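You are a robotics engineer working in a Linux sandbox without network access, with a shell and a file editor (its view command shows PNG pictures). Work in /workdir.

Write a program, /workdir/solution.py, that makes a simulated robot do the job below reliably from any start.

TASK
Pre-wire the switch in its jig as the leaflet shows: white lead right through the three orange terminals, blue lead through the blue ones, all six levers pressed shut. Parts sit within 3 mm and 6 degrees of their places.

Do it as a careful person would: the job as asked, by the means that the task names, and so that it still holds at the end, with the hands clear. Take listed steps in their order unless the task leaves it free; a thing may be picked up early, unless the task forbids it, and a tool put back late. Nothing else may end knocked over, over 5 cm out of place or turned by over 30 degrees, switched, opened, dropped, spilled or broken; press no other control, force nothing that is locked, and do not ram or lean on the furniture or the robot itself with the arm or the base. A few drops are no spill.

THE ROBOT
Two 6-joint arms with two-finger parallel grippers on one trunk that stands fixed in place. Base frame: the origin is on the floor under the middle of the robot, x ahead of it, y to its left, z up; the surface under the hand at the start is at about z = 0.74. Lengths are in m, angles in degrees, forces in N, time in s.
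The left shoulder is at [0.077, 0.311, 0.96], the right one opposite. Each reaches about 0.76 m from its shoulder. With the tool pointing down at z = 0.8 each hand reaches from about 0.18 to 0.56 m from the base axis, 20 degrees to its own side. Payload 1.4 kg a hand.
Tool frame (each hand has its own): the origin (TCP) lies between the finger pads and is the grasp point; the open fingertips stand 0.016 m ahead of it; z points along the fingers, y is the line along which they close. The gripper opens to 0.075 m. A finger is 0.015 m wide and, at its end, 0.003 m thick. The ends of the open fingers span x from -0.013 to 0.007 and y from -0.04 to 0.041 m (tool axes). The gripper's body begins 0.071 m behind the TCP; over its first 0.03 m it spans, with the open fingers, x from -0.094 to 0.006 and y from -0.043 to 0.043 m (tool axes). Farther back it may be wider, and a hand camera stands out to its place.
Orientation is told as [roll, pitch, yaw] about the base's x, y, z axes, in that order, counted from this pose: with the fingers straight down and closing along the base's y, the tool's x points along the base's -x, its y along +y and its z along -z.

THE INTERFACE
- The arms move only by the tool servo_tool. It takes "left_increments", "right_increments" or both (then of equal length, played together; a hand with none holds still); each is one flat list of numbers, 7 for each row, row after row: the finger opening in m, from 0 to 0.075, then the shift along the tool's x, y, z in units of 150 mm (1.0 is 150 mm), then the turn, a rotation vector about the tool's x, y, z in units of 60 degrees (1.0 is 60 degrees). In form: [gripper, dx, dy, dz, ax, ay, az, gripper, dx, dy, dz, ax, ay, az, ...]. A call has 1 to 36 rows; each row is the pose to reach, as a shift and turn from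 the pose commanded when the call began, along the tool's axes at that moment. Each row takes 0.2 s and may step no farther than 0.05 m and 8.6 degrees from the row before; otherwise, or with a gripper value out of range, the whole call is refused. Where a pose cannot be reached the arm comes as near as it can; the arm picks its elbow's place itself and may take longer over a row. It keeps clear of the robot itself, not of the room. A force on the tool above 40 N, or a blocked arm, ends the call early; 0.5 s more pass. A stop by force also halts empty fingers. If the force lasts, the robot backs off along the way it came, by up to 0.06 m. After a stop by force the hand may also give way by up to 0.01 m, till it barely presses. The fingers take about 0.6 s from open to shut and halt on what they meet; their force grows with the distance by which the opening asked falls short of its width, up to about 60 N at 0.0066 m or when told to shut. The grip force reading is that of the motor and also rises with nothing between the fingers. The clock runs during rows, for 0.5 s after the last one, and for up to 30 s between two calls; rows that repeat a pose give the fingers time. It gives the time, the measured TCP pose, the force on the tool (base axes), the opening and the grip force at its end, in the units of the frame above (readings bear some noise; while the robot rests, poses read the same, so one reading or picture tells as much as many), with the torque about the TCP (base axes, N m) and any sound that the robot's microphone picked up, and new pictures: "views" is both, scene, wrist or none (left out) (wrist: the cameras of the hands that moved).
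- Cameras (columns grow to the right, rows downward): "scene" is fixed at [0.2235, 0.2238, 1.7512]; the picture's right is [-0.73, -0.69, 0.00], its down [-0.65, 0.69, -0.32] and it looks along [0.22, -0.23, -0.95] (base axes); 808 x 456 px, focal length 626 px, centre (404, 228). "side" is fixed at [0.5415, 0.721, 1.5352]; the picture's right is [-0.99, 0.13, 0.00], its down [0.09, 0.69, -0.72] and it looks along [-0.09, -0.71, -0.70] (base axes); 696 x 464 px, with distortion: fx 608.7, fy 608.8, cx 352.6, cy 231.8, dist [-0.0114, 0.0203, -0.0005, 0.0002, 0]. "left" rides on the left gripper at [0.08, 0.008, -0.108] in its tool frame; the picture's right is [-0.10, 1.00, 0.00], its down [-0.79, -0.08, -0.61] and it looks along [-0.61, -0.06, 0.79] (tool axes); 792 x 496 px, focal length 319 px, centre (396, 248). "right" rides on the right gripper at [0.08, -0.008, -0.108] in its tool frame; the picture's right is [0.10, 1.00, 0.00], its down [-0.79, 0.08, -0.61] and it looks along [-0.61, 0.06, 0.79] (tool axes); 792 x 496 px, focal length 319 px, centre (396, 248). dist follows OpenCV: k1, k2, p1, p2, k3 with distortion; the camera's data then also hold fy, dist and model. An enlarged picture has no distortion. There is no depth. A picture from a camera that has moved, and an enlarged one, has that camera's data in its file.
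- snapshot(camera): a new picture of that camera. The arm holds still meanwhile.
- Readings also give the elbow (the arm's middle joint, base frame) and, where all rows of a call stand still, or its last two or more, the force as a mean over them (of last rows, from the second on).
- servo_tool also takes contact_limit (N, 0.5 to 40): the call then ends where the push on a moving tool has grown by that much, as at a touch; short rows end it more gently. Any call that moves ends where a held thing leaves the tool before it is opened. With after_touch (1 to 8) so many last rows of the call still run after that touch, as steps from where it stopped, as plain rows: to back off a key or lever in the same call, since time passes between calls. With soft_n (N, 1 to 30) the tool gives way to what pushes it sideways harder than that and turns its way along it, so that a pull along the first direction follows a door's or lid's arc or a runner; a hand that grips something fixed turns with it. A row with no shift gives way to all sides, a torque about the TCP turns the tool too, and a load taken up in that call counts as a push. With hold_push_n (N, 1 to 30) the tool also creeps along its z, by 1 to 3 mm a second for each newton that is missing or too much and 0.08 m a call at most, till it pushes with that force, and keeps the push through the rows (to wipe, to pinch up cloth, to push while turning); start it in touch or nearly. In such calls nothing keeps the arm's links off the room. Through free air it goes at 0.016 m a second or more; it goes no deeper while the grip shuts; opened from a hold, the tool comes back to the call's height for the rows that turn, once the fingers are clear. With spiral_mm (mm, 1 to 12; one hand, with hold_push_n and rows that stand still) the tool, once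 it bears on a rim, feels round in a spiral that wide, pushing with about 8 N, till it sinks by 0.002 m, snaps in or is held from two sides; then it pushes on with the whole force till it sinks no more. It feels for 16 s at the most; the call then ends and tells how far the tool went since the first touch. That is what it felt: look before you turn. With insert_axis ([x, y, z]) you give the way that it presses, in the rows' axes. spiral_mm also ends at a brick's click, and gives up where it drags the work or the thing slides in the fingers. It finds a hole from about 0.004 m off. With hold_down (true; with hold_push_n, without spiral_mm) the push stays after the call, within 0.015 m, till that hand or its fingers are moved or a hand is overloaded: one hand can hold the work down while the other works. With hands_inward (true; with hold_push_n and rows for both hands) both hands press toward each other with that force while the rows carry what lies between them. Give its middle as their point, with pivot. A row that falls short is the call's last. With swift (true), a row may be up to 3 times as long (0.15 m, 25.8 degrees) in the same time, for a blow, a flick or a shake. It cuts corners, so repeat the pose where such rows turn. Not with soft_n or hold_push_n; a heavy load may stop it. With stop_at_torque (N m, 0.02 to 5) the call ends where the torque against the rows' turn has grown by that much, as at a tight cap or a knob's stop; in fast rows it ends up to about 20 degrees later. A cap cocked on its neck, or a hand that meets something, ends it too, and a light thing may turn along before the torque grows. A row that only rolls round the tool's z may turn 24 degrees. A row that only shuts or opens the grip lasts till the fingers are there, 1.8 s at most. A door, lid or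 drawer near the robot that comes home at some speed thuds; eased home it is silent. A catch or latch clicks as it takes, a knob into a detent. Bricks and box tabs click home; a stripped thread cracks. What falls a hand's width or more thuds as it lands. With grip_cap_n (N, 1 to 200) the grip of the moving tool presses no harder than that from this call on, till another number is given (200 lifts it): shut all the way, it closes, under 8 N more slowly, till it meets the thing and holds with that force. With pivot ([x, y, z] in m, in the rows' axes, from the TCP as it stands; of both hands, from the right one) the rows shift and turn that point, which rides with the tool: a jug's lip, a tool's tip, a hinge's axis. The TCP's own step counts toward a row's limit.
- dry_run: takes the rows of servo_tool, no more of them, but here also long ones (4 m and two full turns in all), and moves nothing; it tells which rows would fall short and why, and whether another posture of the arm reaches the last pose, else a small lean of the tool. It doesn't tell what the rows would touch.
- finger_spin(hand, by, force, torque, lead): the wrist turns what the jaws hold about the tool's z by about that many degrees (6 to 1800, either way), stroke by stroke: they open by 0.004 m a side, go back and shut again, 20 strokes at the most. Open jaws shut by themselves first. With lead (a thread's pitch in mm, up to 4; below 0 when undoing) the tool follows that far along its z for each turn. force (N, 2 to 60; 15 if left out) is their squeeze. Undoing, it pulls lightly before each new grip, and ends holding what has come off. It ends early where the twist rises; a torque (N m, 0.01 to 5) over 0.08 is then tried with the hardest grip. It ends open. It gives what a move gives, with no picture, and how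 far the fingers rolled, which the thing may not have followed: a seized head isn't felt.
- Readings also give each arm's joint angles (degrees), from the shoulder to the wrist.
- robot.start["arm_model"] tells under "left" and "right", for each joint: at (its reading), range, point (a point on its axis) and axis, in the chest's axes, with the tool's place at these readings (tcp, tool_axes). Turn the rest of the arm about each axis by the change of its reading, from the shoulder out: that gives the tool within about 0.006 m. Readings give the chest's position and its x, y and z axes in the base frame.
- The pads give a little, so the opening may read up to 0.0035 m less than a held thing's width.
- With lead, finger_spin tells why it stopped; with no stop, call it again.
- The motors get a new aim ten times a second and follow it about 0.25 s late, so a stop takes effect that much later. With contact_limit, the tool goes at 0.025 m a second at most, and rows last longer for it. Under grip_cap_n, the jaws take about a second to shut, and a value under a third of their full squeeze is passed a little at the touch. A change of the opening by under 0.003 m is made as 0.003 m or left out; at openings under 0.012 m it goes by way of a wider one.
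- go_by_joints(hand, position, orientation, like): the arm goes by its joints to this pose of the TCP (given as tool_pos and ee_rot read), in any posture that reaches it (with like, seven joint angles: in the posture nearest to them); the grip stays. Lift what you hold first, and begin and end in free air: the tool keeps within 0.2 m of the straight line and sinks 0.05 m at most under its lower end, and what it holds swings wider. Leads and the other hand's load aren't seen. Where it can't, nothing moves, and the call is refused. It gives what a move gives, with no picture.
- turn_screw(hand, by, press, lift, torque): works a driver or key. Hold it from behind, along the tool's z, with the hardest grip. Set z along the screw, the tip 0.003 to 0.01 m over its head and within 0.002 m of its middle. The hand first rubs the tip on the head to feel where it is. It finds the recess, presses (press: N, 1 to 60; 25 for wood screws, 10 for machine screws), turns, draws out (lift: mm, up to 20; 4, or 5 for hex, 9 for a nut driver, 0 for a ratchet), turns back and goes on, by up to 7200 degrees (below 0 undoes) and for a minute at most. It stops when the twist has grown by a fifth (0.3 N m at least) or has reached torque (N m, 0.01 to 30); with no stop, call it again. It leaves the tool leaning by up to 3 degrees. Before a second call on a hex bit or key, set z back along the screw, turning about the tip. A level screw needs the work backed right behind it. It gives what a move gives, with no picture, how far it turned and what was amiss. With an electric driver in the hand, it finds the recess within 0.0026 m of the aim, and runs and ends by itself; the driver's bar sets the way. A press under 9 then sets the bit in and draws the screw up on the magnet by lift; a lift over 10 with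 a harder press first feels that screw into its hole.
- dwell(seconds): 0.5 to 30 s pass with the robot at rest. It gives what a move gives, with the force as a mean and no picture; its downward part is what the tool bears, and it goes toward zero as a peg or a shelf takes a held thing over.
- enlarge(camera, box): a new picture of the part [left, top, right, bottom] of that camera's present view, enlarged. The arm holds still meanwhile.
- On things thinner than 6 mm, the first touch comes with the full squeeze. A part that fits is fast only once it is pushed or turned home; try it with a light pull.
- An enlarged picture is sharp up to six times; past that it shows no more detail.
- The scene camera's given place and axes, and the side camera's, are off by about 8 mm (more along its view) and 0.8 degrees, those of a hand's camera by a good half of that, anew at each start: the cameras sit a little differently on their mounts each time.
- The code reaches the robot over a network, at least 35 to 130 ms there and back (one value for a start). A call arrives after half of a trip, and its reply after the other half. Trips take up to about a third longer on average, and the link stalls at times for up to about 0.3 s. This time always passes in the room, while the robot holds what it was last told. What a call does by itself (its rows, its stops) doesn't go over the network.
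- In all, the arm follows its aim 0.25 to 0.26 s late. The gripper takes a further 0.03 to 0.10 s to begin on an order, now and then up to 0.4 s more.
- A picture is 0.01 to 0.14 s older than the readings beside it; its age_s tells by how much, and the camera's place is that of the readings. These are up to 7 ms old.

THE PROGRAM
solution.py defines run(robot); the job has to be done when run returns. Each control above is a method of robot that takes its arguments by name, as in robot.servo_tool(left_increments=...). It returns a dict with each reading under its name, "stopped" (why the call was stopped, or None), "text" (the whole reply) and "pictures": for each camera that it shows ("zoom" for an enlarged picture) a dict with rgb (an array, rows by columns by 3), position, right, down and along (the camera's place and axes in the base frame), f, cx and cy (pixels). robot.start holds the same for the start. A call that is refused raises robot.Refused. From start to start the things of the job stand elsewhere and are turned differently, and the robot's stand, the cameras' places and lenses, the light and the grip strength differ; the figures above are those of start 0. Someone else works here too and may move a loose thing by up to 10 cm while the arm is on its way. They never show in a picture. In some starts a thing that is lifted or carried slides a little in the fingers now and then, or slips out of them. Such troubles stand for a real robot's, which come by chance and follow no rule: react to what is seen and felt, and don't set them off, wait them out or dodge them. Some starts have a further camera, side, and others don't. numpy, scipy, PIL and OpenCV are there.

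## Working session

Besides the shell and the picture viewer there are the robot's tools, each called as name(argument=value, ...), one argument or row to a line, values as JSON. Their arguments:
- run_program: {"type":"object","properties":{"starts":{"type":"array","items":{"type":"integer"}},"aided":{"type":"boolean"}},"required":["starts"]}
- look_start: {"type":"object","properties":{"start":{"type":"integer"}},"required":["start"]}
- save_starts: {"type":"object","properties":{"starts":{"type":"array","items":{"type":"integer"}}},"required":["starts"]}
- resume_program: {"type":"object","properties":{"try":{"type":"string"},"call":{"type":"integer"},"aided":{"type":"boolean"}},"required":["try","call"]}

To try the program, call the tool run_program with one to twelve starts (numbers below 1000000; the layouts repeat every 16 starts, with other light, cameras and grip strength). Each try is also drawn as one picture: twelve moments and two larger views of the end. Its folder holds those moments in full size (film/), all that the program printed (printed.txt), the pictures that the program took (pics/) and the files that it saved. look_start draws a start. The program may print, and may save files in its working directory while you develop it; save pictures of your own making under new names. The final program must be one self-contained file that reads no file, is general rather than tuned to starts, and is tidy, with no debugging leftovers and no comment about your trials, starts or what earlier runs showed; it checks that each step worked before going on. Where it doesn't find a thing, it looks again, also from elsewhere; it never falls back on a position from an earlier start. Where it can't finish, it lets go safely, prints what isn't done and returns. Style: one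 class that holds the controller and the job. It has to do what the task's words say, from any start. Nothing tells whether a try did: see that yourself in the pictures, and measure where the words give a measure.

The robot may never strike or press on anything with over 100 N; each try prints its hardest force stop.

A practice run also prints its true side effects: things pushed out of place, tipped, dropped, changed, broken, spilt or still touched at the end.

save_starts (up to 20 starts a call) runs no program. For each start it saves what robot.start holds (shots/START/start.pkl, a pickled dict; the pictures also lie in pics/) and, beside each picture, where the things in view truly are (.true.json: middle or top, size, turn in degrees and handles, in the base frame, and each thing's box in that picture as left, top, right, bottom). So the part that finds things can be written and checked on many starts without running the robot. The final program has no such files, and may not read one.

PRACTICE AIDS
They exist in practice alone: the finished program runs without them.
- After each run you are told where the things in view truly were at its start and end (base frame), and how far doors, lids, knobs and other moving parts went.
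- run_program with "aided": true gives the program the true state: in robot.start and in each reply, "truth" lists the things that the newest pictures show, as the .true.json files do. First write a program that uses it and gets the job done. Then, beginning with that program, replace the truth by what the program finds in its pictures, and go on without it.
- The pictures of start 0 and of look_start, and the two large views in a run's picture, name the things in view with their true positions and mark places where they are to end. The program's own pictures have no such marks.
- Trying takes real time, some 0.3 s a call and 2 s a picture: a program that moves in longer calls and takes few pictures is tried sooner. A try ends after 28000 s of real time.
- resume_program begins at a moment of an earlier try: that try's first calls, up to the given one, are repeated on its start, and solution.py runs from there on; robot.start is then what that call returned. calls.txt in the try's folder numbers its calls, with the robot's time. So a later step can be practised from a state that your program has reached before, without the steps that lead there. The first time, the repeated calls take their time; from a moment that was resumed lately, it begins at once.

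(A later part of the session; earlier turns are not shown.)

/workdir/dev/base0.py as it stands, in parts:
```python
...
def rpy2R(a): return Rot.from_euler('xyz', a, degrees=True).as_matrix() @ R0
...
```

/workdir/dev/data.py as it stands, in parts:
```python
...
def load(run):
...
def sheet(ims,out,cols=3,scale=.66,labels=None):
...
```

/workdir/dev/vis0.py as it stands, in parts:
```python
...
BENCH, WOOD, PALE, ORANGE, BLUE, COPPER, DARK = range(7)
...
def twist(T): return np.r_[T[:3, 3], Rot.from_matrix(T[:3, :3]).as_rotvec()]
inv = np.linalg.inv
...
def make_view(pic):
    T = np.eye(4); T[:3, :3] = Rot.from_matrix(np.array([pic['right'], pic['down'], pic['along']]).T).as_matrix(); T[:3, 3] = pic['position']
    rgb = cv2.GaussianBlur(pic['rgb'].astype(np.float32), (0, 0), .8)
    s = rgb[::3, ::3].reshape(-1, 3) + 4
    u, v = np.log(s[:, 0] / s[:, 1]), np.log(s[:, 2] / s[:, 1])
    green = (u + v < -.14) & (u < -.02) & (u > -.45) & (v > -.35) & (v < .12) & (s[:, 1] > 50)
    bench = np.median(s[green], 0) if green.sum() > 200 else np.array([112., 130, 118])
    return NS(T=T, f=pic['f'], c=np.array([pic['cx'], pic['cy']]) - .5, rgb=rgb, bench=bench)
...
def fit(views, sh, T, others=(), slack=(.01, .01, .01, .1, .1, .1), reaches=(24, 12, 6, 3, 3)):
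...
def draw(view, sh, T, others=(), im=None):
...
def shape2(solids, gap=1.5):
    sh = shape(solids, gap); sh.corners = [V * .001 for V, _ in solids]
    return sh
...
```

```bash
cd /workdir; ls; ls dev runs shots; cat dev/vis0.py
```

```text
dev
mont.py
pics
runs
shots
solution.py
start0
dev:
an1.py
ba1.py
ba2.py
base0.py
cal1.py
cal2.py
data.py
dims.py
dims2.py
dims3.py
t_search.py
vis0.py

runs:
002_start0
003_start12
004_start12
005_start2
006_start12

shots:
0
1
10
11
12
13
14
15
2
3
4
5
6
7
8
9
import numpy as np, cv2
from types import SimpleNamespace as NS
from scipy.spatial import ConvexHull
from scipy.spatial.transform import Rotation as Rot
from scipy.ndimage import uniform_filter1d

BENCH, WOOD, PALE, ORANGE, BLUE, COPPER, DARK = range(7)
# mean and spread of (log r/g, log b/g, log g) against the bench's colour
PAINTS = np.array([[0, 0, -.1, .06, .07, .45], [.5, -.75, -.1, .1, .3, .5], [.14, .04, .35, .06, .08, .3], [.95, -1., -.4, .25, .45, .5],
                   [-.9, .65, -.2, .45, .3, .5], [.6, -.3, 0, .2, .25, .4], [.16, .12, -.95, .08, .12, .35]])

def pose(p=(0, 0, 0), w=(0, 0, 0)):
    T = np.eye(4); T[:3, :3] = Rot.from_rotvec(w).as_matrix(); T[:3, 3] = p
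    return T
def twist(T): return np.r_[T[:3, 3], Rot.from_matrix(T[:3, :3]).as_rotvec()]
inv = np.linalg.inv
def carry(T, X): return np.asarray(X, float) @ T[:3, :3].T + T[:3, 3]
def box(xs, ys, zs): return np.array([(x, y, z) for x in xs for y in ys for z in zs], float)
def disc(x, y, r, zs, n=16):
    a = np.arange(n) * 2 * np.pi / n
    return np.array([(x + r * np.cos(t), y + r * np.sin(t), z) for t in a for z in zs])
def shape(solids, gap=1.5):
    planes, paints, pts, tans, faces, owner, ref = [], [], [], [], [], [], []
    for k, (V, paint) in enumerate(solids):
        E = ConvexHull(V).equations
        E = E[np.unique(E.round(4), axis=0, return_index=True)[1]]
        on = np.abs(V @ E[:, :3].T + E[:, 3]) < 1e-3
        for i, j in zip(*np.nonzero(np.triu(on.astype(int) @ on.T >= 2, 1))):
            length = np.linalg.norm(V[j] - V[i]); n = int(np.ceil(length / gap))
            for t in (np.arange(n) + .5) / n:
                pts.append(V[i] + t * (V[j] - V[i])); tans.append((V[j] - V[i]) / length)
                faces.append(E[on[i] & on[j]][:2, :3]); owner.append(k); ref.append((k, i, j, t))
        planes.append(E * [1, 1, 1, .001]); paints.append(paint)
    return NS(planes=planes, paint=np.array(paints), pts=np.array(pts) * .001, tans=np.array(tans), faces=np.array(faces), owner=np.array(owner), ref=np.array(ref))
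def cast(parts, eye, pts):
    """nearest hit along the rays from eye through pts: (t, paint), t = 1 at pts"""
    best, paint = np.full(len(pts), np.inf), np.full(len(pts), BENCH)
    for sh, T in parts:
        e, d = carry(inv(T), eye), (pts - eye) @ T[:3, :3]
        for E, colour in zip(sh.planes, sh.paint):
            rate = d @ E[:, :3].T
            t = -(E[:, :3] @ e + E[:, 3]) / np.where(rate == 0, 1e-12, rate)
            enter, leave = np.where(rate < 0, t, -np.inf).max(1), np.where(rate >= 0, t, np.inf).min(1)
            hit = (enter < leave) & (enter > 0) & (enter < best)
            best[hit], paint[hit] = enter[hit], colour
    return best, paint
def make_view(pic):
    T = np.eye(4); T[:3, :3] = Rot.from_matrix(np.array([pic['right'], pic['down'], pic['along']]).T).as_matrix(); T[:3, 3] = pic['position']
    rgb = cv2.GaussianBlur(pic['rgb'].astype(np.float32), (0, 0), .8)
    s = rgb[::3, ::3].reshape(-1, 3) + 4
    u, v = np.log(s[:, 0] / s[:, 1]), np.log(s[:, 2] / s[:, 1])
    green = (u + v < -.14) & (u < -.02) & (u > -.45) & (v > -.35) & (v < .12) & (s[:, 1] > 50)
    bench = np.median(s[green], 0) if green.sum() > 200 else np.array([112., 130, 118])
    return NS(T=T, f=pic['f'], c=np.array([pic['cx'], pic['cy']]) - .5, rgb=rgb, bench=bench)
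def feats(view, rgb):
    x = np.log((rgb + 4) / view.bench)
    return np.stack([x[..., 0] - x[..., 1], x[..., 2] - x[..., 1], x[..., 1]], -1)
def paints_of(view, rgb):
    z = (feats(view, rgb)[..., None, :] - PAINTS[:, :3]) / PAINTS[:, 3:]
    like = (1 + (z * z).sum(-1) / 6) ** -4.5 / PAINTS[:, 3:].prod(1)
    return like / like.sum(-1, keepdims=True)
def project(view, X):
    Y = carry(inv(view.T), X)
    return Y[..., :2] / Y[..., 2:] * view.f + view.c
def contour(view, sh, T, others=()):
    eye = view.T[:3, 3]; X = carry(T, sh.pts); ray = X - eye
    facing = np.einsum('nkj,nj->nk', sh.faces @ T[:3, :3].T, ray)
    uv = project(view, X); h, w = view.rgb.shape[:2]
    idx = np.nonzero((facing[:, 0] * facing[:, 1] < 0) & (uv > 3).all(1) & (uv < [w - 4, h - 4]).all(1) & (ray @ view.T[:3, 2] > .02))[0]
    X, ray, uv = X[idx], ray[idx], uv[idx]
    out = np.cross(ray, sh.tans[idx] @ T[:3, :3].T); out /= np.linalg.norm(out, axis=1, keepdims=True)
    out *= np.sign(np.einsum('nj,nj->n', out, sh.faces[idx].sum(1) @ T[:3, :3].T))[:, None]
    parts = [(sh, T), *others]
    t_in, inner = cast(parts, eye, X - out * 1e-5); t_out, outer = cast(parts, eye, X + out * 3e-4)
    keep = (t_in > 1 - .001 / np.linalg.norm(ray, axis=1)) & (inner == sh.paint[sh.owner[idx]]) & (inner != outer) & (t_out > 1 - .003 / np.linalg.norm(ray, axis=1))
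    n = out @ view.T[:3, :2]; n /= np.linalg.norm(n, axis=1, keepdims=True)
    return NS(idx=idx[keep], uv=uv[keep], n=n[keep], inner=inner[keep], outer=outer[keep])
def match(view, c, reach):
    t = np.arange(-reach - 4, reach + 5, dtype=np.float32)
    grid = (c.uv[:, None] + t[:, None] * c.n[:, None]).astype(np.float32); side = (c.n[:, None, ::-1] * [1.2, -1.2]).astype(np.float32)
    rgb = sum(cv2.remap(view.rgb, grid + k * side, None, cv2.INTER_LINEAR, borderMode=cv2.BORDER_REPLICATE) for k in (-1, 0, 1)) / 3
    like = uniform_filter1d(paints_of(view, rgb), 3, axis=1); rows = np.arange(len(rgb))
    fits = np.sqrt((like[rows, 1:-7, c.inner] + .003) * (like[rows, 7:-1, c.outer] + .003))
    grad = np.linalg.norm(rgb[:, 2:] - rgb[:, :-2], axis=2)
    score = fits * np.sqrt(grad[:, 3:-3]) * np.exp(-.5 * (t[4:-4] / reach) ** 2)
    k = score.argmax(1); good = fits[rows, k]
    k = k + 2 + np.argmax([grad[rows, k + 2 + j] for j in range(3)], 0)
    a, b, d = grad[rows, k - 1], grad[rows, k], grad[rows, k + 1]
    shift = np.clip((a - d) / (2 * np.minimum(a - 2 * b + d, -1e-3)), -.7, .7)
    return t[k + 1] + shift, np.clip(good * 2 - .3, 0, 1) * np.clip(b / 20, 0, 1)
def fit(views, sh, T, others=(), slack=(.01, .01, .01, .1, .1, .1), reaches=(24, 12, 6, 3, 3)):
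    T0, prior = T, 1 / np.array(slack)
    for reach in reaches:
        found = []
        for v in views:
            c = contour(v, sh, T, others)
            if len(c.idx): 
                off, w = match(v, c, reach); found.append((v, sh.pts[c.idx], c.uv + off[:, None] * c.n, c.n, w))
        if not found: return NS(T=T0, seen=0, share=0, rms=9, info=np.zeros((6, 6)))
        w0 = np.concatenate([f[4] for f in found])
        for scale in (reach, reach / 2, reach / 3, max(reach / 4, 1)):
            r, J = [], []
            for v, X, uv, n, _ in found:
                M = inv(v.T) @ T; Y = carry(M, X)
                r.append(((uv - Y[:, :2] / Y[:, 2:] * v.f - v.c) * n).sum(1))
                g = (np.c_[n, -(n * Y[:, :2]).sum(1) / Y[:, 2]] * (v.f / Y[:, 2:])) @ M[:3, :3]
                J.append(np.c_[g, np.cross(X, g)])
            r, J = np.concatenate(r), np.vstack(J)
            w = w0 / (1 + (r / scale) ** 2) ** 2 / (2 * scale) ** 2
            info = J.T @ (J * w[:, None])
            d = np.linalg.solve(info + np.diag(prior ** 2), J.T @ (w * r) - prior ** 2 * twist(inv(T0) @ T))
            T = T @ pose(d[:3], d[3:])
    ok = (w0 > .3) & (np.abs(r) < 1.5)
    return NS(T=T, seen=ok.sum(), share=ok.mean(), rms=np.sqrt(np.mean(r[ok] ** 2)) if ok.any() else 9, info=info)
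def draw(view, sh, T, others=(), im=None):
    im = view.rgb.astype(np.uint8).copy() if im is None else im
    c = contour(view, sh, T, others)
    if not len(c.idx): return im
    off, w = match(view, c, 3)
    for p, o, k in zip(c.uv, off, w):
        cv2.circle(im, tuple((p * 16).round().astype(int)), 18, (0, 255, 0) if k > .3 and abs(o) < 1.5 else (255, 0, 255) if k > .3 else (255, 0, 0), -1, cv2.LINE_AA, 4)
    return im

def shape2(solids, gap=1.5):
    sh = shape(solids, gap); sh.corners = [V * .001 for V, _ in solids]
    return sh
def search(view, sh, T, reach, turns, cell=.002, count=3):
    """Best places for the shape, slid and turned about the vertical from pose T."""
    corners = carry(T, np.vstack(sh.corners)); z = np.mean([carry(T, V)[:, 2].max() for V in sh.corners])
    half = int(np.linalg.norm(corners[:, :2] - T[:2, 3], axis=1).max() / cell * 1.25) + 6
    n = np.ceil(np.broadcast_to(reach, 2) / cell).astype(int) + half
    X, Y = np.meshgrid(np.arange(-n[0], n[0] + 1), np.arange(-n[1], n[1] + 1))
    grid = np.dstack([X * cell + T[0, 3], Y * cell + T[1, 3], X * 0 + z]); eye = view.T[:3, 3]
    uv = project(view, grid).astype(np.float32); uv[(grid - eye) @ view.T[:3, 2] < .01] = -9
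    P = paints_of(view, cv2.remap(view.rgb, uv, None, cv2.INTER_LINEAR)).astype(np.float32)
    P = cv2.GaussianBlur(P, (0, 0), .7); best, turn = None, None
    for a in turns:
        Q = pose(T[:3, 3]) @ pose(w=(0, 0, a)) @ pose(-T[:3, 3]) @ T
        label = np.zeros((2 * half + 1,) * 2, np.uint8)
        for V, paint in sorted(zip([carry(Q, V) for V in sh.corners], sh.paint), key=lambda s: s[0][:, 2].max()):
            flat = eye[:2] + (V[:, :2] - eye[:2]) * ((z - eye[2]) / (V[:, 2:] - eye[2]))
            hull = cv2.convexHull((((flat - T[:2, 3]) / cell + half) * 16).astype(np.int32))
            cv2.fillConvexPoly(label, hull, int(paint), cv2.LINE_8, 4)
        ring = cv2.dilate(label, np.ones((9, 9))).astype(bool) & ~cv2.dilate(label, np.ones((3, 3))).astype(bool)
        layers = [(P[..., c], label == c) for c in np.unique(label)[1:]] + [(1 - P[..., sh.paint[0]], ring)] * 3
        score = np.mean([np.log(cv2.matchTemplate(np.ascontiguousarray(p), m.astype(np.float32) / m.sum(), cv2.TM_CCORR).clip(0) + .02) for p, m in layers], 0)
        if best is None: best, turn = score, np.full(score.shape, a)
        turn[score > best] = a; best = np.maximum(best, score)
    found = []
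    for _ in range(count):
        i, j = np.unravel_index(best.argmax(), best.shape)
        p = T[:3, 3] + [(j + half - n[0]) * cell, (i + half - n[1]) * cell, 0]
        found.append((np.exp(best[i, j]), pose(p) @ pose(w=(0, 0, turn[i, j])) @ pose(-T[:3, 3]) @ T))
        cv2.circle(best, (int(j), int(i)), int(.03 / cell), -9, -1)
    return found
def octagon(z): return np.vstack([box((-50, 50), (-16, 16), z), box((-38, 38), (-29, 29), z)])
def lever(x, side, angle): return carry(pose((x, 5, 29.1), (np.radians(angle), 0, 0)), box((-5.3, 5.3), (-2, 17.1), (-1.2, 1.4))) * [1, side, 1]
def switch_solids(angles=(60,) * 6):
    S = [(octagon((8.8, 9)), PALE)] + [(box((x - 8, x + 8), (-20.9, 20.9), (9, 27.5)), PALE) for x in (-19.5, 0, 19.5)]
    return S + [(lever(x, s, a), c) for (s, c, x), a in zip([(s, c, x) for s, c in ((1, ORANGE), (-1, BLUE)) for x in (-19.5, 0, 19.5)], angles)]
def jig_solids():
    S = [(box((-80, 80), (-51.8, 51.8), (0, 18)), WOOD)]
    S += [(disc(x, y, 3.15, (18, 20.1)), PALE) for x in (-70.3, 70.3) for y in (-42.3, 42.3)]
    S += [(disc(70.3, y, 5.65, (18, 18.2)), c) for y, c in ((11, PALE), (-11, BLUE))]
    S += [(box((s * 52, s * 61.4), (-13, 13), (18, 30.6)), WOOD) for s in (-1, 1)]
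    return S + [(box((a * 20, a * 37.3), (s * 31, s * 39.1), (18, 30.6)), WOOD) for s in (-1, 1) for a in (-1, 1)]
def lead_solids(paint):
    return [(disc(0, 0, 1.8, (-4, 58), 12)[:, [2, 0, 1]], paint), (disc(0, 0, .8, (-58, -4), 8)[:, [2, 0, 1]], COPPER)]
def rack_solids():
    S = [(box((-62, 62), (-42, 42), (0, 6)), WOOD)] + [(disc(x, 0, 3.15, (6, 8)), PALE) for x in (-12, 12)]
    for xs in ((-40, -32), (46, 54)):
        S += [(np.vstack([box(xs, (-22, 22), (6, 23)), box(xs, (-16, 16), (29,))]), WOOD)]
        S += [(np.vstack([box(xs, (22, 42), (6, 23)), box(xs, (28, 42), (29,))]) * [1, s, 1], WOOD) for s in (1, -1)]
    return S
```

```bash
cd /workdir; cat dev/base0.py; cat dev/t_search.py; cat dev/data.py
```

```text
import numpy as np, cv2, pickle, time
from scipy.spatial.transform import Rotation as Rot
R0 = np.diag([-1., 1., -1.])
def rpy2R(a): return Rot.from_euler('xyz', a, degrees=True).as_matrix() @ R0
def R2rpy(R): return Rot.from_matrix(R @ R0).as_euler('xyz', degrees=True)
class Dev:
    def __init__(s, robot):
        s.robot = robot; s.last = robot.start; s.log = []
        s.cmd = {h: s.pose(h) for h in ('left', 'right')}
        s.grip = {h: s.last[h + '_gripper_width'] for h in ('left', 'right')}
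    def pose(s, h): return np.array(s.last[h + '_tool_pos']), rpy2R(s.last[h + '_ee_rot'])
    def rec(s, tag, r):
        s.log.append((tag, {k: v for k, v in r.items()}, {h: (c[0].copy(), c[1].copy()) for h, c in s.cmd.items()}))
    def save(s): pickle.dump(s.log, open('log.pkl', 'wb'))
    def move(s, h, p, R=None, grip=None, step=0.03, ang=7, hold=0, tag='move', **kw):
        p0, Rc = s.cmd[h]
        if R is None: R = Rc
        if grip is not None: s.grip[h] = grip
        d = Rc.T @ (np.array(p) - p0); w = Rot.from_matrix(Rc.T @ R).as_rotvec(degrees=True)
        n = max(1, int(np.ceil(max(np.linalg.norm(d) / step, np.linalg.norm(w) / ang))))
        rows = []
        for i in list(range(1, n + 1)) + [n] * hold:
            rows += [s.grip[h], *(d * i / n / .15), *(w * i / n / 60)]
        r = s.robot.servo_tool(**{h + '_increments': [float(v) for v in rows]}, **kw)
        s.cmd[h] = (np.array(p, float), R); s.last = r; s.rec(tag, r)
        pm, Rm = s.pose(h)
        print(tag, h, 't', r['time_s'], 'cmd', np.round(p, 4), np.round(R2rpy(R), 1), 'err mm', np.round((pm - p) * 1000, 1), 'deg', np.round(Rot.from_matrix(Rm @ R.T).as_rotvec(degrees=True), 1), 'F', r[h + '_contact_force'], 'q', r[h + '_joint angles'], r['stopped'])
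        return r
    def joints(s, h, p, rpy, **kw):
        r = s.robot.go_by_joints(hand=h, position=[float(v) for v in p], orientation=[float(v) for v in rpy], **kw)
        s.cmd[h] = (np.array(p, float), rpy2R(rpy)); s.last = r; s.rec('joints', r)
        pm, Rm = s.pose(h); R = rpy2R(rpy)
        print('joints', h, 't', r['time_s'], 'cmd', np.round(p, 4), rpy, 'err mm', np.round((pm - p) * 1000, 1), 'deg', np.round(Rot.from_matrix(Rm @ R.T).as_rotvec(degrees=True), 1), 'F', r[h + '_contact_force'], 'q', r[h + '_joint angles'], r['stopped'])
        return r
    def snap(s, c, tag='snap'):
        r = s.robot.snapshot(camera=c); s.rec(tag, r); return list(r['pictures'].values())[0]
    def zoom(s, c, box, tag='zoom'):
        r = s.robot.enlarge(camera=c, box=[int(b) for b in box]); s.rec(tag, r); return r['pictures']['zoom']
    def zoom_at(s, c, pic, P, z):
        d = np.array(P) - pic['position']; u = pic['cx'] + pic['f'] * (d @ pic['right']) / (d @ pic['along']); v = pic['cy'] + pic['f'] * (d @ pic['down']) / (d @ pic['along'])
        H, W = pic['rgb'].shape[:2]; w = W / z / 2; h = H / z / 2
        u = np.clip(u, w, W - w); v = np.clip(v, h, H - h)
        return s.zoom(c, [u - w, v - h, u + w, v + h])
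class Kin:
    def __init__(s, m, chest):
        idx = [0, 1, 3, 4, 5, 6]; s.idx = idx
        s.at = np.radians(np.array(m['at'])[idx]); s.rng = np.radians(np.array(m['range'])[idx])
        s.pt = np.array(m['point'])[idx] + chest; s.ax = np.array(m['axis'])[idx]; s.ax /= np.linalg.norm(s.ax, axis=1)[:, None]
        s.p = np.array(m['tcp']) + chest; s.R = Rot.from_matrix(np.array(m['tool_axes']).T).as_matrix()
    def fk(s, q):
        R = np.eye(3); t = np.zeros(3); pts = []; axs = []
        for a, p, dq in zip(s.ax, s.pt, q - s.at):
            pts.append(R @ p + t); axs.append(R @ a)
            Q = Rot.from_rotvec(a * dq).as_matrix()
            t = t + R @ (p - Q @ p); R = R @ Q
        P = R @ s.p + t
        J = np.vstack([np.cross(axs, P - np.array(pts)).T, np.array(axs).T])
        s.pts = np.array(pts); s.axs = np.array(axs)
        return P, R @ s.R, J
    def ik(s, p, R, q):
        q = np.array(q, float)
        for _ in range(60):
            P, Q, J = s.fk(q)
            e = np.r_[p - P, Rot.from_matrix(R @ Q.T).as_rotvec()]
            if np.abs(e).max() < 1e-7: break
            dq = np.linalg.solve(J.T @ J + 1e-6 * np.eye(6), J.T @ e)
            q += dq * min(1, 0.3 / np.abs(dq).max())
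        return q
class Dev2(Dev):
    def __init__(s, robot):
        super().__init__(robot)
        st = robot.start
        s.log.append(('start', dict(st), dict(s.cmd)))
        s.K = {h: Kin(st['arm_model'][h], np.array(st['chest position'])) for h in s.cmd}
    def q(s, h): return np.radians(np.array(s.last[h + '_joint angles'])[s.K[h].idx])
    def ok(s, h, p, R):
        K = s.K[h]; p0, Rc = s.cmd[h]; q = s.q(h); w = Rot.from_matrix(R @ Rc.T).as_rotvec()
        for t in np.linspace(0, 1, 12)[1:]:
            pp = p0 + t * (np.array(p) - p0); RR = Rot.from_rotvec(w * t).as_matrix() @ Rc
            q = K.ik(pp, RR, q)
            if np.linalg.norm(K.fk(q)[0] - pp) > 1e-4 or (q < K.rng[:, 0] + .05).any() or (q > K.rng[:, 1] - .05).any() or q[2] < .4: return False
        return True
    def look(s, h, P, dist, az, el, zs=(2.5,), tag='look', view=(-0.40, 0, 0.917)):
        R = Rot.from_euler('z', az, degrees=True).as_matrix() @ Rot.from_euler('y', -(66.4 - el), degrees=True).as_matrix() @ R0
        cam = np.array([0.08, -0.008 if h == 'right' else 0.008, -0.108])
        p = P - R @ np.array(view) * dist - R @ cam
        if not s.ok(h, p, R) or (p + R[:, 2] * .016)[2] < 0.80 or (p + R @ cam)[2] < 0.80: print('skip', h, az, el); return
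        s.move(h, p, R, hold=3, tag=tag)
        pic = s.snap(h, tag + '_full')
        for z in zs: s.zoom_at(h, pic, P, z)
        return pic
from data import *
from vis0 import *
import json,time
SW=shape2(switch_solids()); JG=shape2(jig_solids())
RK=shape2(rack_solids()+[(V+[0,y,25],c) for y,p in ((22,PALE),(-22,BLUE)) for V,c in lead_solids(p)])
out={}
for s in range(16):
    st=pickle.load(open(f'shots/{s}/start.pkl','rb')); v=make_view(st['pictures']['scene']); t=time.time()
    tr={t['name']:t for t in json.load(open(f'shots/{s}/pics/000_scene.true.json'))['things']}
    line=f'{s:2d} '
    for n,sh in (('sw',SW),('jig',JG),('rack',RK)):
        F=search(v,sh,pose([.46,0,.74]),(.2,.42),np.radians(np.arange(0,360,10)))
        f=fit([v],sh,F[0][1],slack=(.01,.01,.01,.02,.02,.1),reaches=(4,3,2)); out[s,n]=f.T
        line+=f'{n} {F[0][0]:.2f}/{F[1][0]:.2f} {f.share:.2f} {f.T[:3,3]} {np.degrees(twist(f.T)[5]):.0f} | '
    print(line,tr['lever-terminal switch']['centre'][:2],tr['lever-terminal switch']['yaw'],round(time.time()-t,1))
pickle.dump(out,open('/tmp/coarse.pkl','wb'))
import sys; sys.path.insert(0,'/workdir/dev')
from base0 import *
np.set_printoptions(precision=3,suppress=True,linewidth=200)
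def load(run):
    L=pickle.load(open(f'/workdir/runs/{run}/log.pkl','rb'))
    out=[]; last=None; tag=None
    for t,r,c in L:
        if 'left_tool_pos' in r: last=r; tag=t
        if 'zoom' in r.get('pictures',{}):
            p=dict(r['pictures']['zoom'])
            h=min(('left','right'),key=lambda h:np.linalg.norm(p['position']-last[h+'_tool_pos']))
            p.update(tag=tag,hand=h,read=last,cmd=c,run=run); out.append(p)
    return L[0][1],out
def sheet(ims,out,cols=3,scale=.66,labels=None):
    ims=[cv2.resize(i,None,fx=scale,fy=scale,interpolation=cv2.INTER_AREA if scale<1 else cv2.INTER_CUBIC) for i in ims]
    h=max(i.shape[0] for i in ims); w=max(i.shape[1] for i in ims); rows=(len(ims)+cols-1)//cols
    W=np.zeros((h*rows,w*cols,3),np.uint8)
    for k,i in enumerate(ims):
        i=i.copy(); cv2.putText(i,str(labels[k] if labels else k),(4,18),0,.6,(255,255,0),2)
        W[k//cols*h:k//cols*h+i.shape[0],k%cols*w:k%cols*w+i.shape[1]]=i
    cv2.imwrite(out,W[:,:,::-1])
```

```bash
cd /workdir/dev; sed -i 's|m.astype(np.float32) / m.sum()|(m / max(m.sum(), 1)).astype(np.float32)|' vis0.py; python3 t_search.py
```

```text
Traceback (most recent call last):
  File "/workdir/dev/t_search.py", line 8, in <module>
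    st=pickle.load(open(f'shots/{s}/start.pkl','rb')); v=make_view(st['pictures']['scene']); t=time.time()
                   ~~~~^^^^^^^^^^^^^^^^^^^^^^^^^^^^^
FileNotFoundError: [Errno 2] No such file or directory: 'shots/0/start.pkl'
```

View /workdir/start0/pics/000_scene.png

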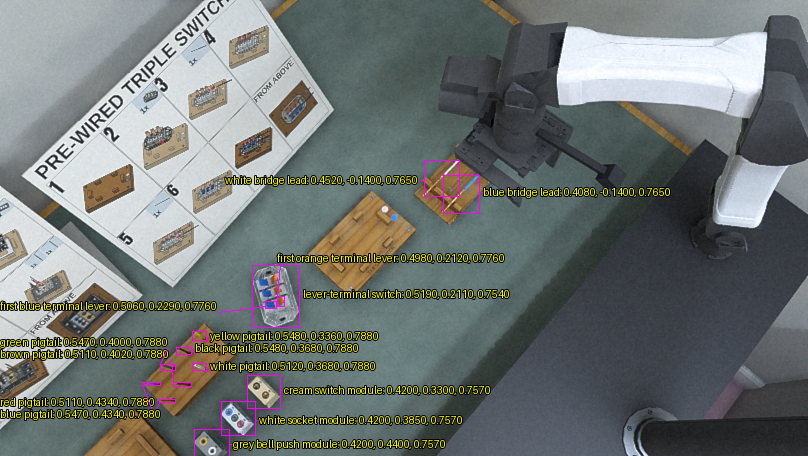

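```bash
cd /workdir; python3 dev/t_search.py
```

```text
 0 sw 0.53/0.36 0.78 [0.526 0.207 0.743] 153 | jig 0.69/0.62 0.93 [0.494 0.042 0.71 ] -90 | rack 0.53/0.44 0.61 [ 0.447 -0.146  0.725] -89 |  [0.519, 0.211] 152.0 1.5
 1 sw 0.55/0.37 0.81 [0.568 0.09  0.76 ] -2 | jig 0.73/0.64 0.86 [ 0.498 -0.066  0.73 ] -91 | rack 0.68/0.53 0.89 [ 0.448 -0.256  0.739] -90 |  [0.557, 0.097] -2.0 1.6
 2 sw 0.56/0.35 0.83 [0.422 0.059 0.731] 129 | jig 0.64/0.60 0.72 [ 0.461 -0.107  0.712] -90 | rack 0.62/0.51 0.87 [ 0.414 -0.297  0.713] -90 |  [0.438, 0.061] 129.0 1.5
 3 sw 0.46/0.33 0.64 [0.502 0.2   0.745] -147 | jig 0.70/0.57 0.90 [0.533 0.016 0.738] -90 | rack 0.43/0.42 0.19 [ 0.54  -0.042  0.74 ] -59 |  [0.497, 0.184] -147.0 1.5
 4 sw 0.54/0.36 0.72 [0.496 0.208 0.736] -53 | jig 0.64/0.58 0.60 [0.523 0.048 0.72 ] -90 | rack 0.53/0.42 0.67 [ 0.475 -0.142  0.726] -90 |  [0.504, 0.208] -54.0 1.5
 5 sw 0.60/0.38 0.84 [0.418 0.172 0.744] 99 | jig 0.73/0.55 0.99 [ 0.467 -0.007  0.726] -89 | rack 0.60/0.49 0.83 [ 0.425 -0.2    0.734] -89 |  [0.423, 0.184] 98.0 1.6
 6 sw 0.47/0.34 0.69 [0.575 0.184 0.744] 161 | jig 0.65/0.62 0.78 [ 0.538 -0.011  0.73 ] -91 | rack 0.54/0.44 0.72 [ 0.488 -0.202  0.737] -91 |  [0.568, 0.193] 163.0 1.6
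 7 sw 0.53/0.36 0.72 [0.512 0.11  0.749] 68 | jig 0.68/0.62 0.85 [ 0.528 -0.052  0.75 ] -90 | rack 0.53/0.43 0.83 [ 0.483 -0.243  0.741] -90 |  [0.509, 0.111] 69.0 1.5
 8 sw 0.48/0.34 0.77 [0.469 0.284 0.741] 73 | jig 0.69/0.59 0.73 [0.499 0.089 0.729] -90 | rack 0.66/0.52 0.92 [ 0.452 -0.102  0.733] -90 |  [0.496, 0.293] 73.0 1.5
 9 sw 0.50/0.36 0.81 [0.505 0.309 0.747] 178 | jig 0.70/0.64 0.93 [0.483 0.109 0.726] -90 | rack 0.65/0.51 0.81 [ 0.437 -0.082  0.729] -90 |  [0.502, 0.3] 178.0 1.4
10 sw 0.54/0.36 0.72 [0.552 0.195 0.742] -118 | jig 0.67/0.55 0.88 [0.473 0.003 0.727] -90 | rack 0.45/0.43 0.49 [ 0.426 -0.188  0.731] -90 |  [0.56, 0.191] -117.0 1.5
11 sw 0.56/0.36 0.80 [0.386 0.191 0.742] 13 | jig 0.70/0.52 0.89 [ 0.463 -0.009  0.731] -90 | rack 0.57/0.48 0.83 [ 0.418 -0.202  0.731] -90 |  [0.395, 0.198] 13.0 1.6
12 sw 0.59/0.38 0.84 [0.463 0.13  0.742] 89 | jig 0.71/0.58 0.95 [ 0.477 -0.06   0.729] -90 | rack 0.64/0.52 0.92 [ 0.43  -0.25   0.732] -91 |  [0.46, 0.137] 90.0 1.5
13 sw 0.48/0.32 0.64 [0.474 0.077 0.745] -141 | jig 0.67/0.61 0.85 [ 0.55  -0.049  0.74 ] -90 | rack 0.47/0.42 0.82 [ 0.502 -0.241  0.747] -90 |  [0.453, 0.077] -141.0 1.6
14 sw 0.57/0.37 0.82 [0.457 0.183 0.752] 112 | jig 0.71/0.63 0.95 [ 0.477 -0.004  0.735] -90 | rack 0.60/0.51 0.88 [ 0.432 -0.196  0.736] -90 |  [0.451, 0.183] 111.0 1.7
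15 sw 0.50/0.34 0.70 [0.49  0.159 0.735] -124 | jig 0.69/0.57 0.90 [ 0.513 -0.014  0.73 ] -90 | rack 0.47/0.44 0.51 [ 0.469 -0.206  0.73 ] -90 |  [0.505, 0.173] -124.0 1.7
```

```bash
cd /workdir; cat solution.py | tail -40; ls runs/006_start12 runs/006_start12/pics; python3 - <<'E'
import sys; sys.path.insert(0,'dev')
from data import *
st,P=load('006_start12')
for i,p in enumerate(P): print(i,p['tag'],p['hand'],round(p['f']),p['read']['left_gripper_width'],p['read']['right_gripper_width'])
sheet([p['rgb'] for p in P],'/tmp/s.png',cols=4,scale=.5)
E
```

```text
class Dev2(Dev):
    def __init__(s, robot):
        super().__init__(robot)
        st = robot.start
        s.log.append(('start', dict(st), dict(s.cmd)))
        s.K = {h: Kin(st['arm_model'][h], np.array(st['chest position'])) for h in s.cmd}
    def q(s, h): return np.radians(np.array(s.last[h + '_joint angles'])[s.K[h].idx])
    def ok(s, h, p, R):
        K = s.K[h]; p0, Rc = s.cmd[h]; q = s.q(h); w = Rot.from_matrix(R @ Rc.T).as_rotvec()
        for t in np.linspace(0, 1, 12)[1:]:
            pp = p0 + t * (np.array(p) - p0); RR = Rot.from_rotvec(w * t).as_matrix() @ Rc
            q = K.ik(pp, RR, q)
            if np.linalg.norm(K.fk(q)[0] - pp) > 1e-4 or (q < K.rng[:, 0] + .05).any() or (q > K.rng[:, 1] - .05).any() or q[2] < .4: return False
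        return True
    def look(s, h, P, dist, az, el, zs=(2.5,), tag='look', view=(-0.40, 0, 0.917)):
        R = Rot.from_euler('z', az, degrees=True).as_matrix() @ Rot.from_euler('y', -(66.4 - el), degrees=True).as_matrix() @ R0
        cam = np.array([0.08, -0.008 if h == 'right' else 0.008, -0.108])
        p = P - R @ np.array(view) * dist - R @ cam
        if not s.ok(h, p, R) or (p + R[:, 2] * .016)[2] < 0.80 or (p + R @ cam)[2] < 0.80: print('skip', h, az, el); return
        s.move(h, p, R, hold=3, tag=tag)
        pic = s.snap(h, tag + '_full')
        for z in zs: s.zoom_at(h, pic, P, z)
        return pic
def run(robot):
    d = Dev2(robot)
    d.joints('left', [0.28, 0.25, 0.9], [0,0,0]); d.move('left', [0.28, 0.25, 0.9], hold=2)
    p = np.array([0.36, -0.12, 0.86])
    d.joints('right', p, [0,0,0]); d.move('right', p, hold=2)
    for h in ('left','right'):
        for g in (0.075, 0.05, 0.03, 0.012, 0.0):
            d.move(h, d.cmd[h][0], grip=g, hold=4, tag='own'); print(d.last[h+'_gripper_width'], d.last[h+'_grasp_force'])
            d.zoom(h, [266, 160, 526, 323] if g>0.04 else [316,180,476,280])
        d.snap(h)
    d.move('left', d.cmd['left'][0], grip=0.075, hold=3)
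    P = p + [0, 0, 0.01]
    pic = d.look('left', P, 0.26, -70, 5, (), 'ext', view=(-0.2,0,0.98))
    for yaw, g in ((20, 0), (65, 0), (110, 0), (110, 0.02), (-25, 0.02), (-70, 0), (-70, 0.02), (20, 0.075)):
        d.move('right', p, rpy2R([0,0,yaw]), grip=g, hold=4, tag='ext')
        d.zoom_at('left', pic, P + [0,0,0.02], 2.4)
    d.save()
runs/006_start12:
calls.txt
film
film.png
log.pkl
pics
printed.txt
solution.py

runs/006_start12/pics:
000_left.json
000_left.png
000_right.json
000_right.png
000_scene.json
000_scene.png
000_side.json
000_side.png
007_zoom.json
007_zoom.png
009_zoom.json
009_zoom.png
011_zoom.json
011_zoom.png
014_zoom.json
014_zoom.png
016_zoom.json
016_zoom.png
017_left.json
017_left.png
019_zoom.json
019_zoom.png
022_zoom.json
022_zoom.png
024_zoom.json
024_zoom.png
026_zoom.json
026_zoom.png
029_zoom.json
029_zoom.png
030_right.json
030_right.png
034_left.json
034_left.png
036_zoom.json
036_zoom.png
038_zoom.json
038_zoom.png
041_zoom.json
041_zoom.png
043_zoom.json
043_zoom.png
046_zoom.json
046_zoom.png
048_zoom.json
048_zoom.png
051_zoom.json
051_zoom.png
053_zoom.json
053_zoom.png
0 own left 970 0.075 0.075
1 own left 970 0.0499 0.075
2 own left 1578 0.0299 0.075
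3 own left 1578 0.0121 0.075
4 own left 1578 0.0 0.075
5 own right 970 0.0 0.075
6 own right 970 0.0 0.0499
7 own right 1578 0.0 0.0299
8 own right 1578 0.0 0.0121
9 own right 1578 0.0 0.0
10 ext left 764 0.0748 0.0
11 ext left 764 0.0748 0.0
12 ext left 764 0.0748 0.0
13 ext left 764 0.0748 0.02
14 ext left 764 0.0748 0.02
15 ext left 764 0.0748 0.0
16 ext left 764 0.0748 0.02
17 ext left 764 0.0748 0.075
```

View /tmp/s.png

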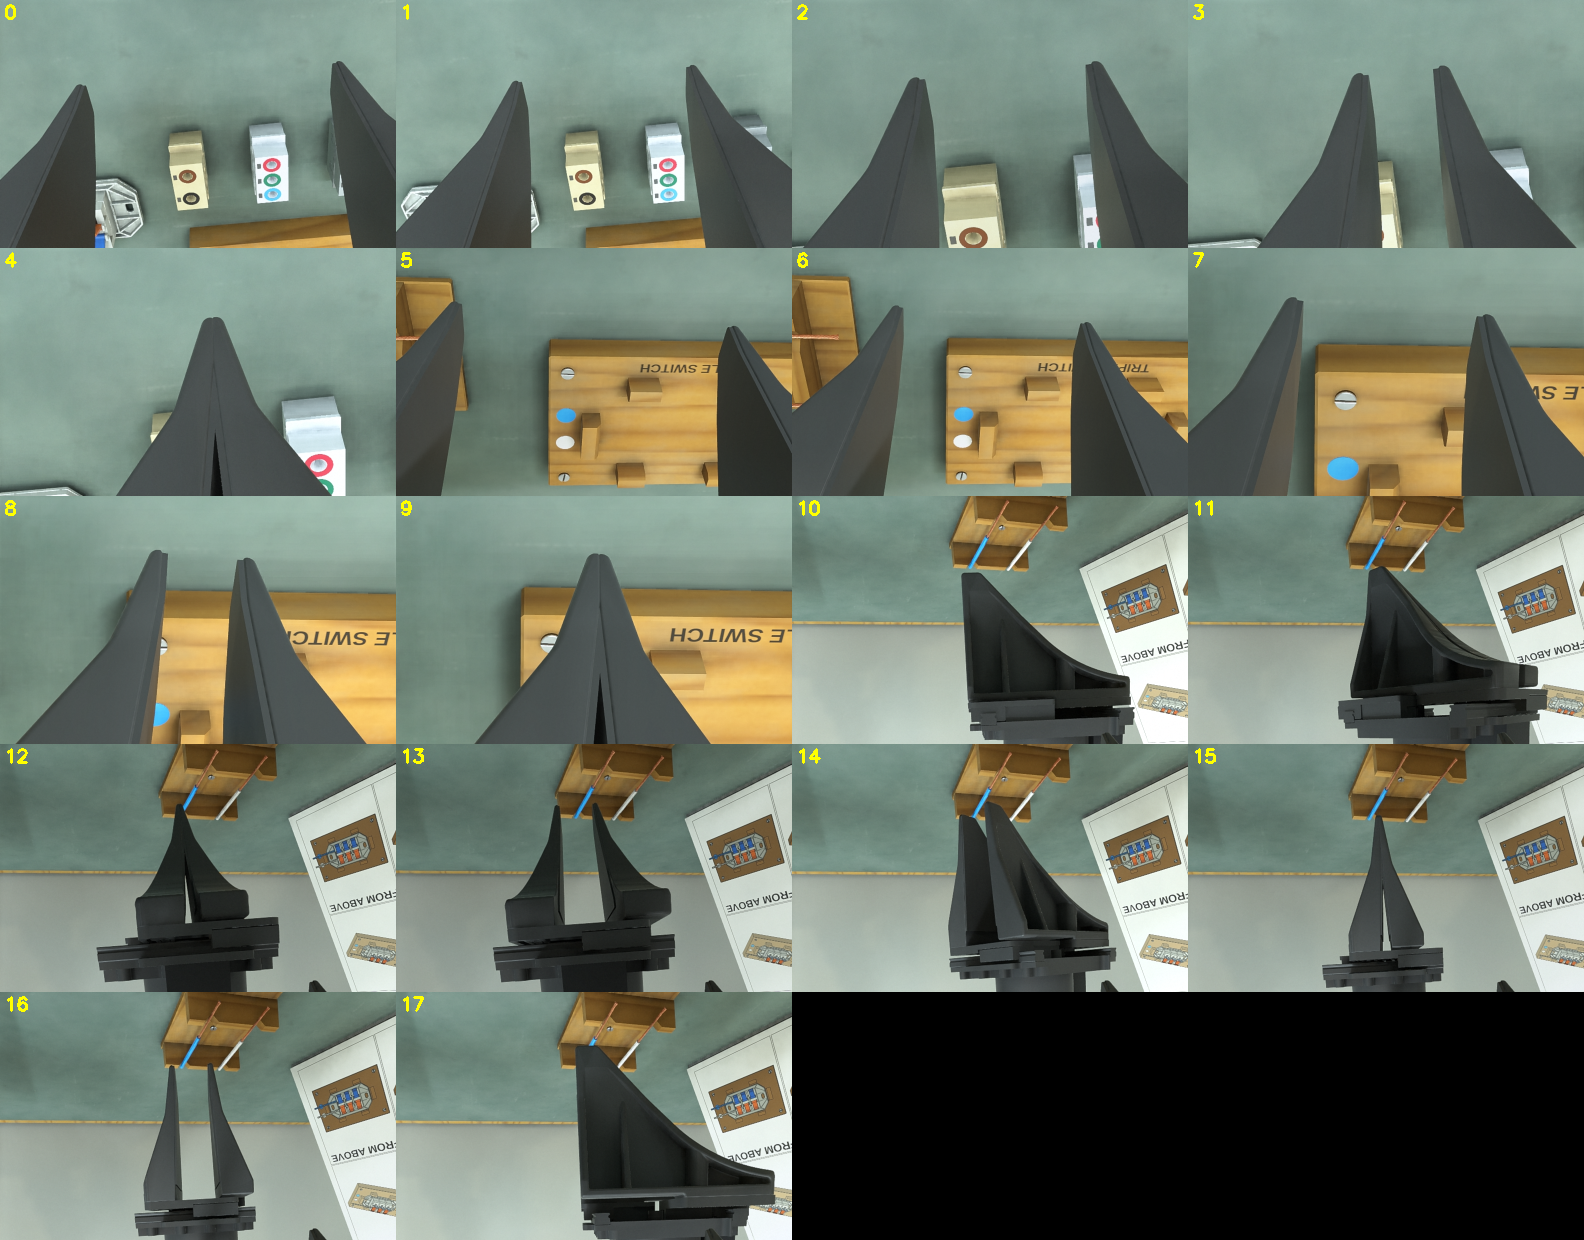

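```bash
cd /workdir; cat > dev/fing.py <<'E'
from data import *
from vis0 import *
import vis0
from scipy.optimize import least_squares
ZS=[16,15,8,-2,-14,-28]
# x_front, x_back, y_in, y_out_front, y_out_back
P0=np.array([[6.8,-2.5,0,1.6,1.6],[7,-3.5,0,2.3,2.3],[7,-10,0,3.5,3.5],[7,-19.5,0.2,5,5],[7,-31,.4,7,7],[7,-45,1,13,13]],float)
def solids(P,w):
    S=[]
    for s in (1,-1):
        for k in range(len(ZS)-1):
            V=[]
            for z,(xf,xb,yi,yf,yb) in ((ZS[k],P[k]),(ZS[k+1],P[k+1])):
                V+=[(xf,yi,z),(xb,yi,z),(xf,yf,z),(xb,yb,z)]
            S.append(((np.array(V)+[0,w*500,0])*[1,s,1],DARK))
    return S
def tool(r,h):
    T=np.eye(4);T[:3,:3]=rpy2R(r[h+'_ee_rot']);T[:3,3]=r[h+'_tool_pos'];return T
if __name__=='__main__':
    st,Z=load('006_start12')
    ims=[]
    for i,p in enumerate(Z):
        h=p['hand'] if p['tag']=='own' else 'right'
        v=make_view(p); T=tool(p['read'],h); sh=shape2(solids(P0,p['read'][h+'_gripper_width']),1.)
        f=fit([v],sh,T,slack=(.01,.01,.01,.01,.01,.01) if i<10 else (.03,.03,.03,.05,.05,.05),reaches=(60,40,20,10,6,3))
        print(i,twist(inv(T)@f.T)*[1000,1000,1000,57,57,57],f.share,f.rms)
        ims.append(draw(v,sh,f.T))
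    sheet(ims,'/tmp/s.png',cols=4,scale=.5)
E
python3 dev/fing.py
```

```text
0 [-2.688  3.849  5.392  0.215 -0.218  0.133] 0.609375 0.565736523986215
1 [-2.17   3.589  4.367  0.095 -0.259 -0.073] 0.5799373040752351 0.7491755768513931
2 [-1.776  3.553  4.562 -0.033  0.079 -0.446] 0.5619469026548672 0.8931017522209552
3 [-1.524  3.496  4.268  0.129  0.241  0.04 ] 0.49812734082397003 0.6497137150737924
4 [-7.658  3.072 10.844  0.07  -0.259  0.028] 0.5645161290322581 0.6743488556581657
5 [ 0.941 -1.022 -1.14  -0.419 -0.065  0.423] 0.20930232558139536 0.6488141781412596
6 [ 0.927 -1.564  6.279 -0.416 -0.21  -0.112] 0.25075528700906347 0.7353995877021873
7 [ 7.235 -0.016 -4.496 -0.386 -0.115 -0.58 ] 0.411214953271028 0.772112960500845
8 [ 6.756  0.342 -3.104 -0.328  0.154 -0.064] 0.203125 0.7430799587417383
9 [ 0.215 -2.007 -2.235 -0.056 -0.035  0.006] 0.12280701754385964 0.3670281567323486
10 [  4.05   12.037 -18.821  -0.853  -2.517   0.625] 0.36363636363636365 0.6080341209317075
11 [ -1.244   9.812 -15.305   1.33   -2.526  -0.506] 0.431924882629108 0.3523574672274688
12 [ -5.465   8.544 -16.797   0.074   0.985   1.137] 0.42318059299191374 0.6672251030707709
13 [ -3.316   9.168 -12.713   1.673  -1.641   3.043] 0.4422657952069717 0.6319449303373237
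14 [ -0.444  -5.914 -12.316  -1.066  -2.528   3.166] 0.32558139534883723 0.21989348067872783
15 [ -8.428  -3.67  -16.984  -2.197  -1.02    2.834] 0.24115755627009647 0.5418466770065691
16 [ -6.839  -3.354 -10.786  -2.381   0.981   2.86 ] 0.3935483870967742 0.6338085477420335
17 [ 3.876 22.911 13.212  0.902 -2.662  0.621] 0.2704626334519573 0.3922542297780915
```

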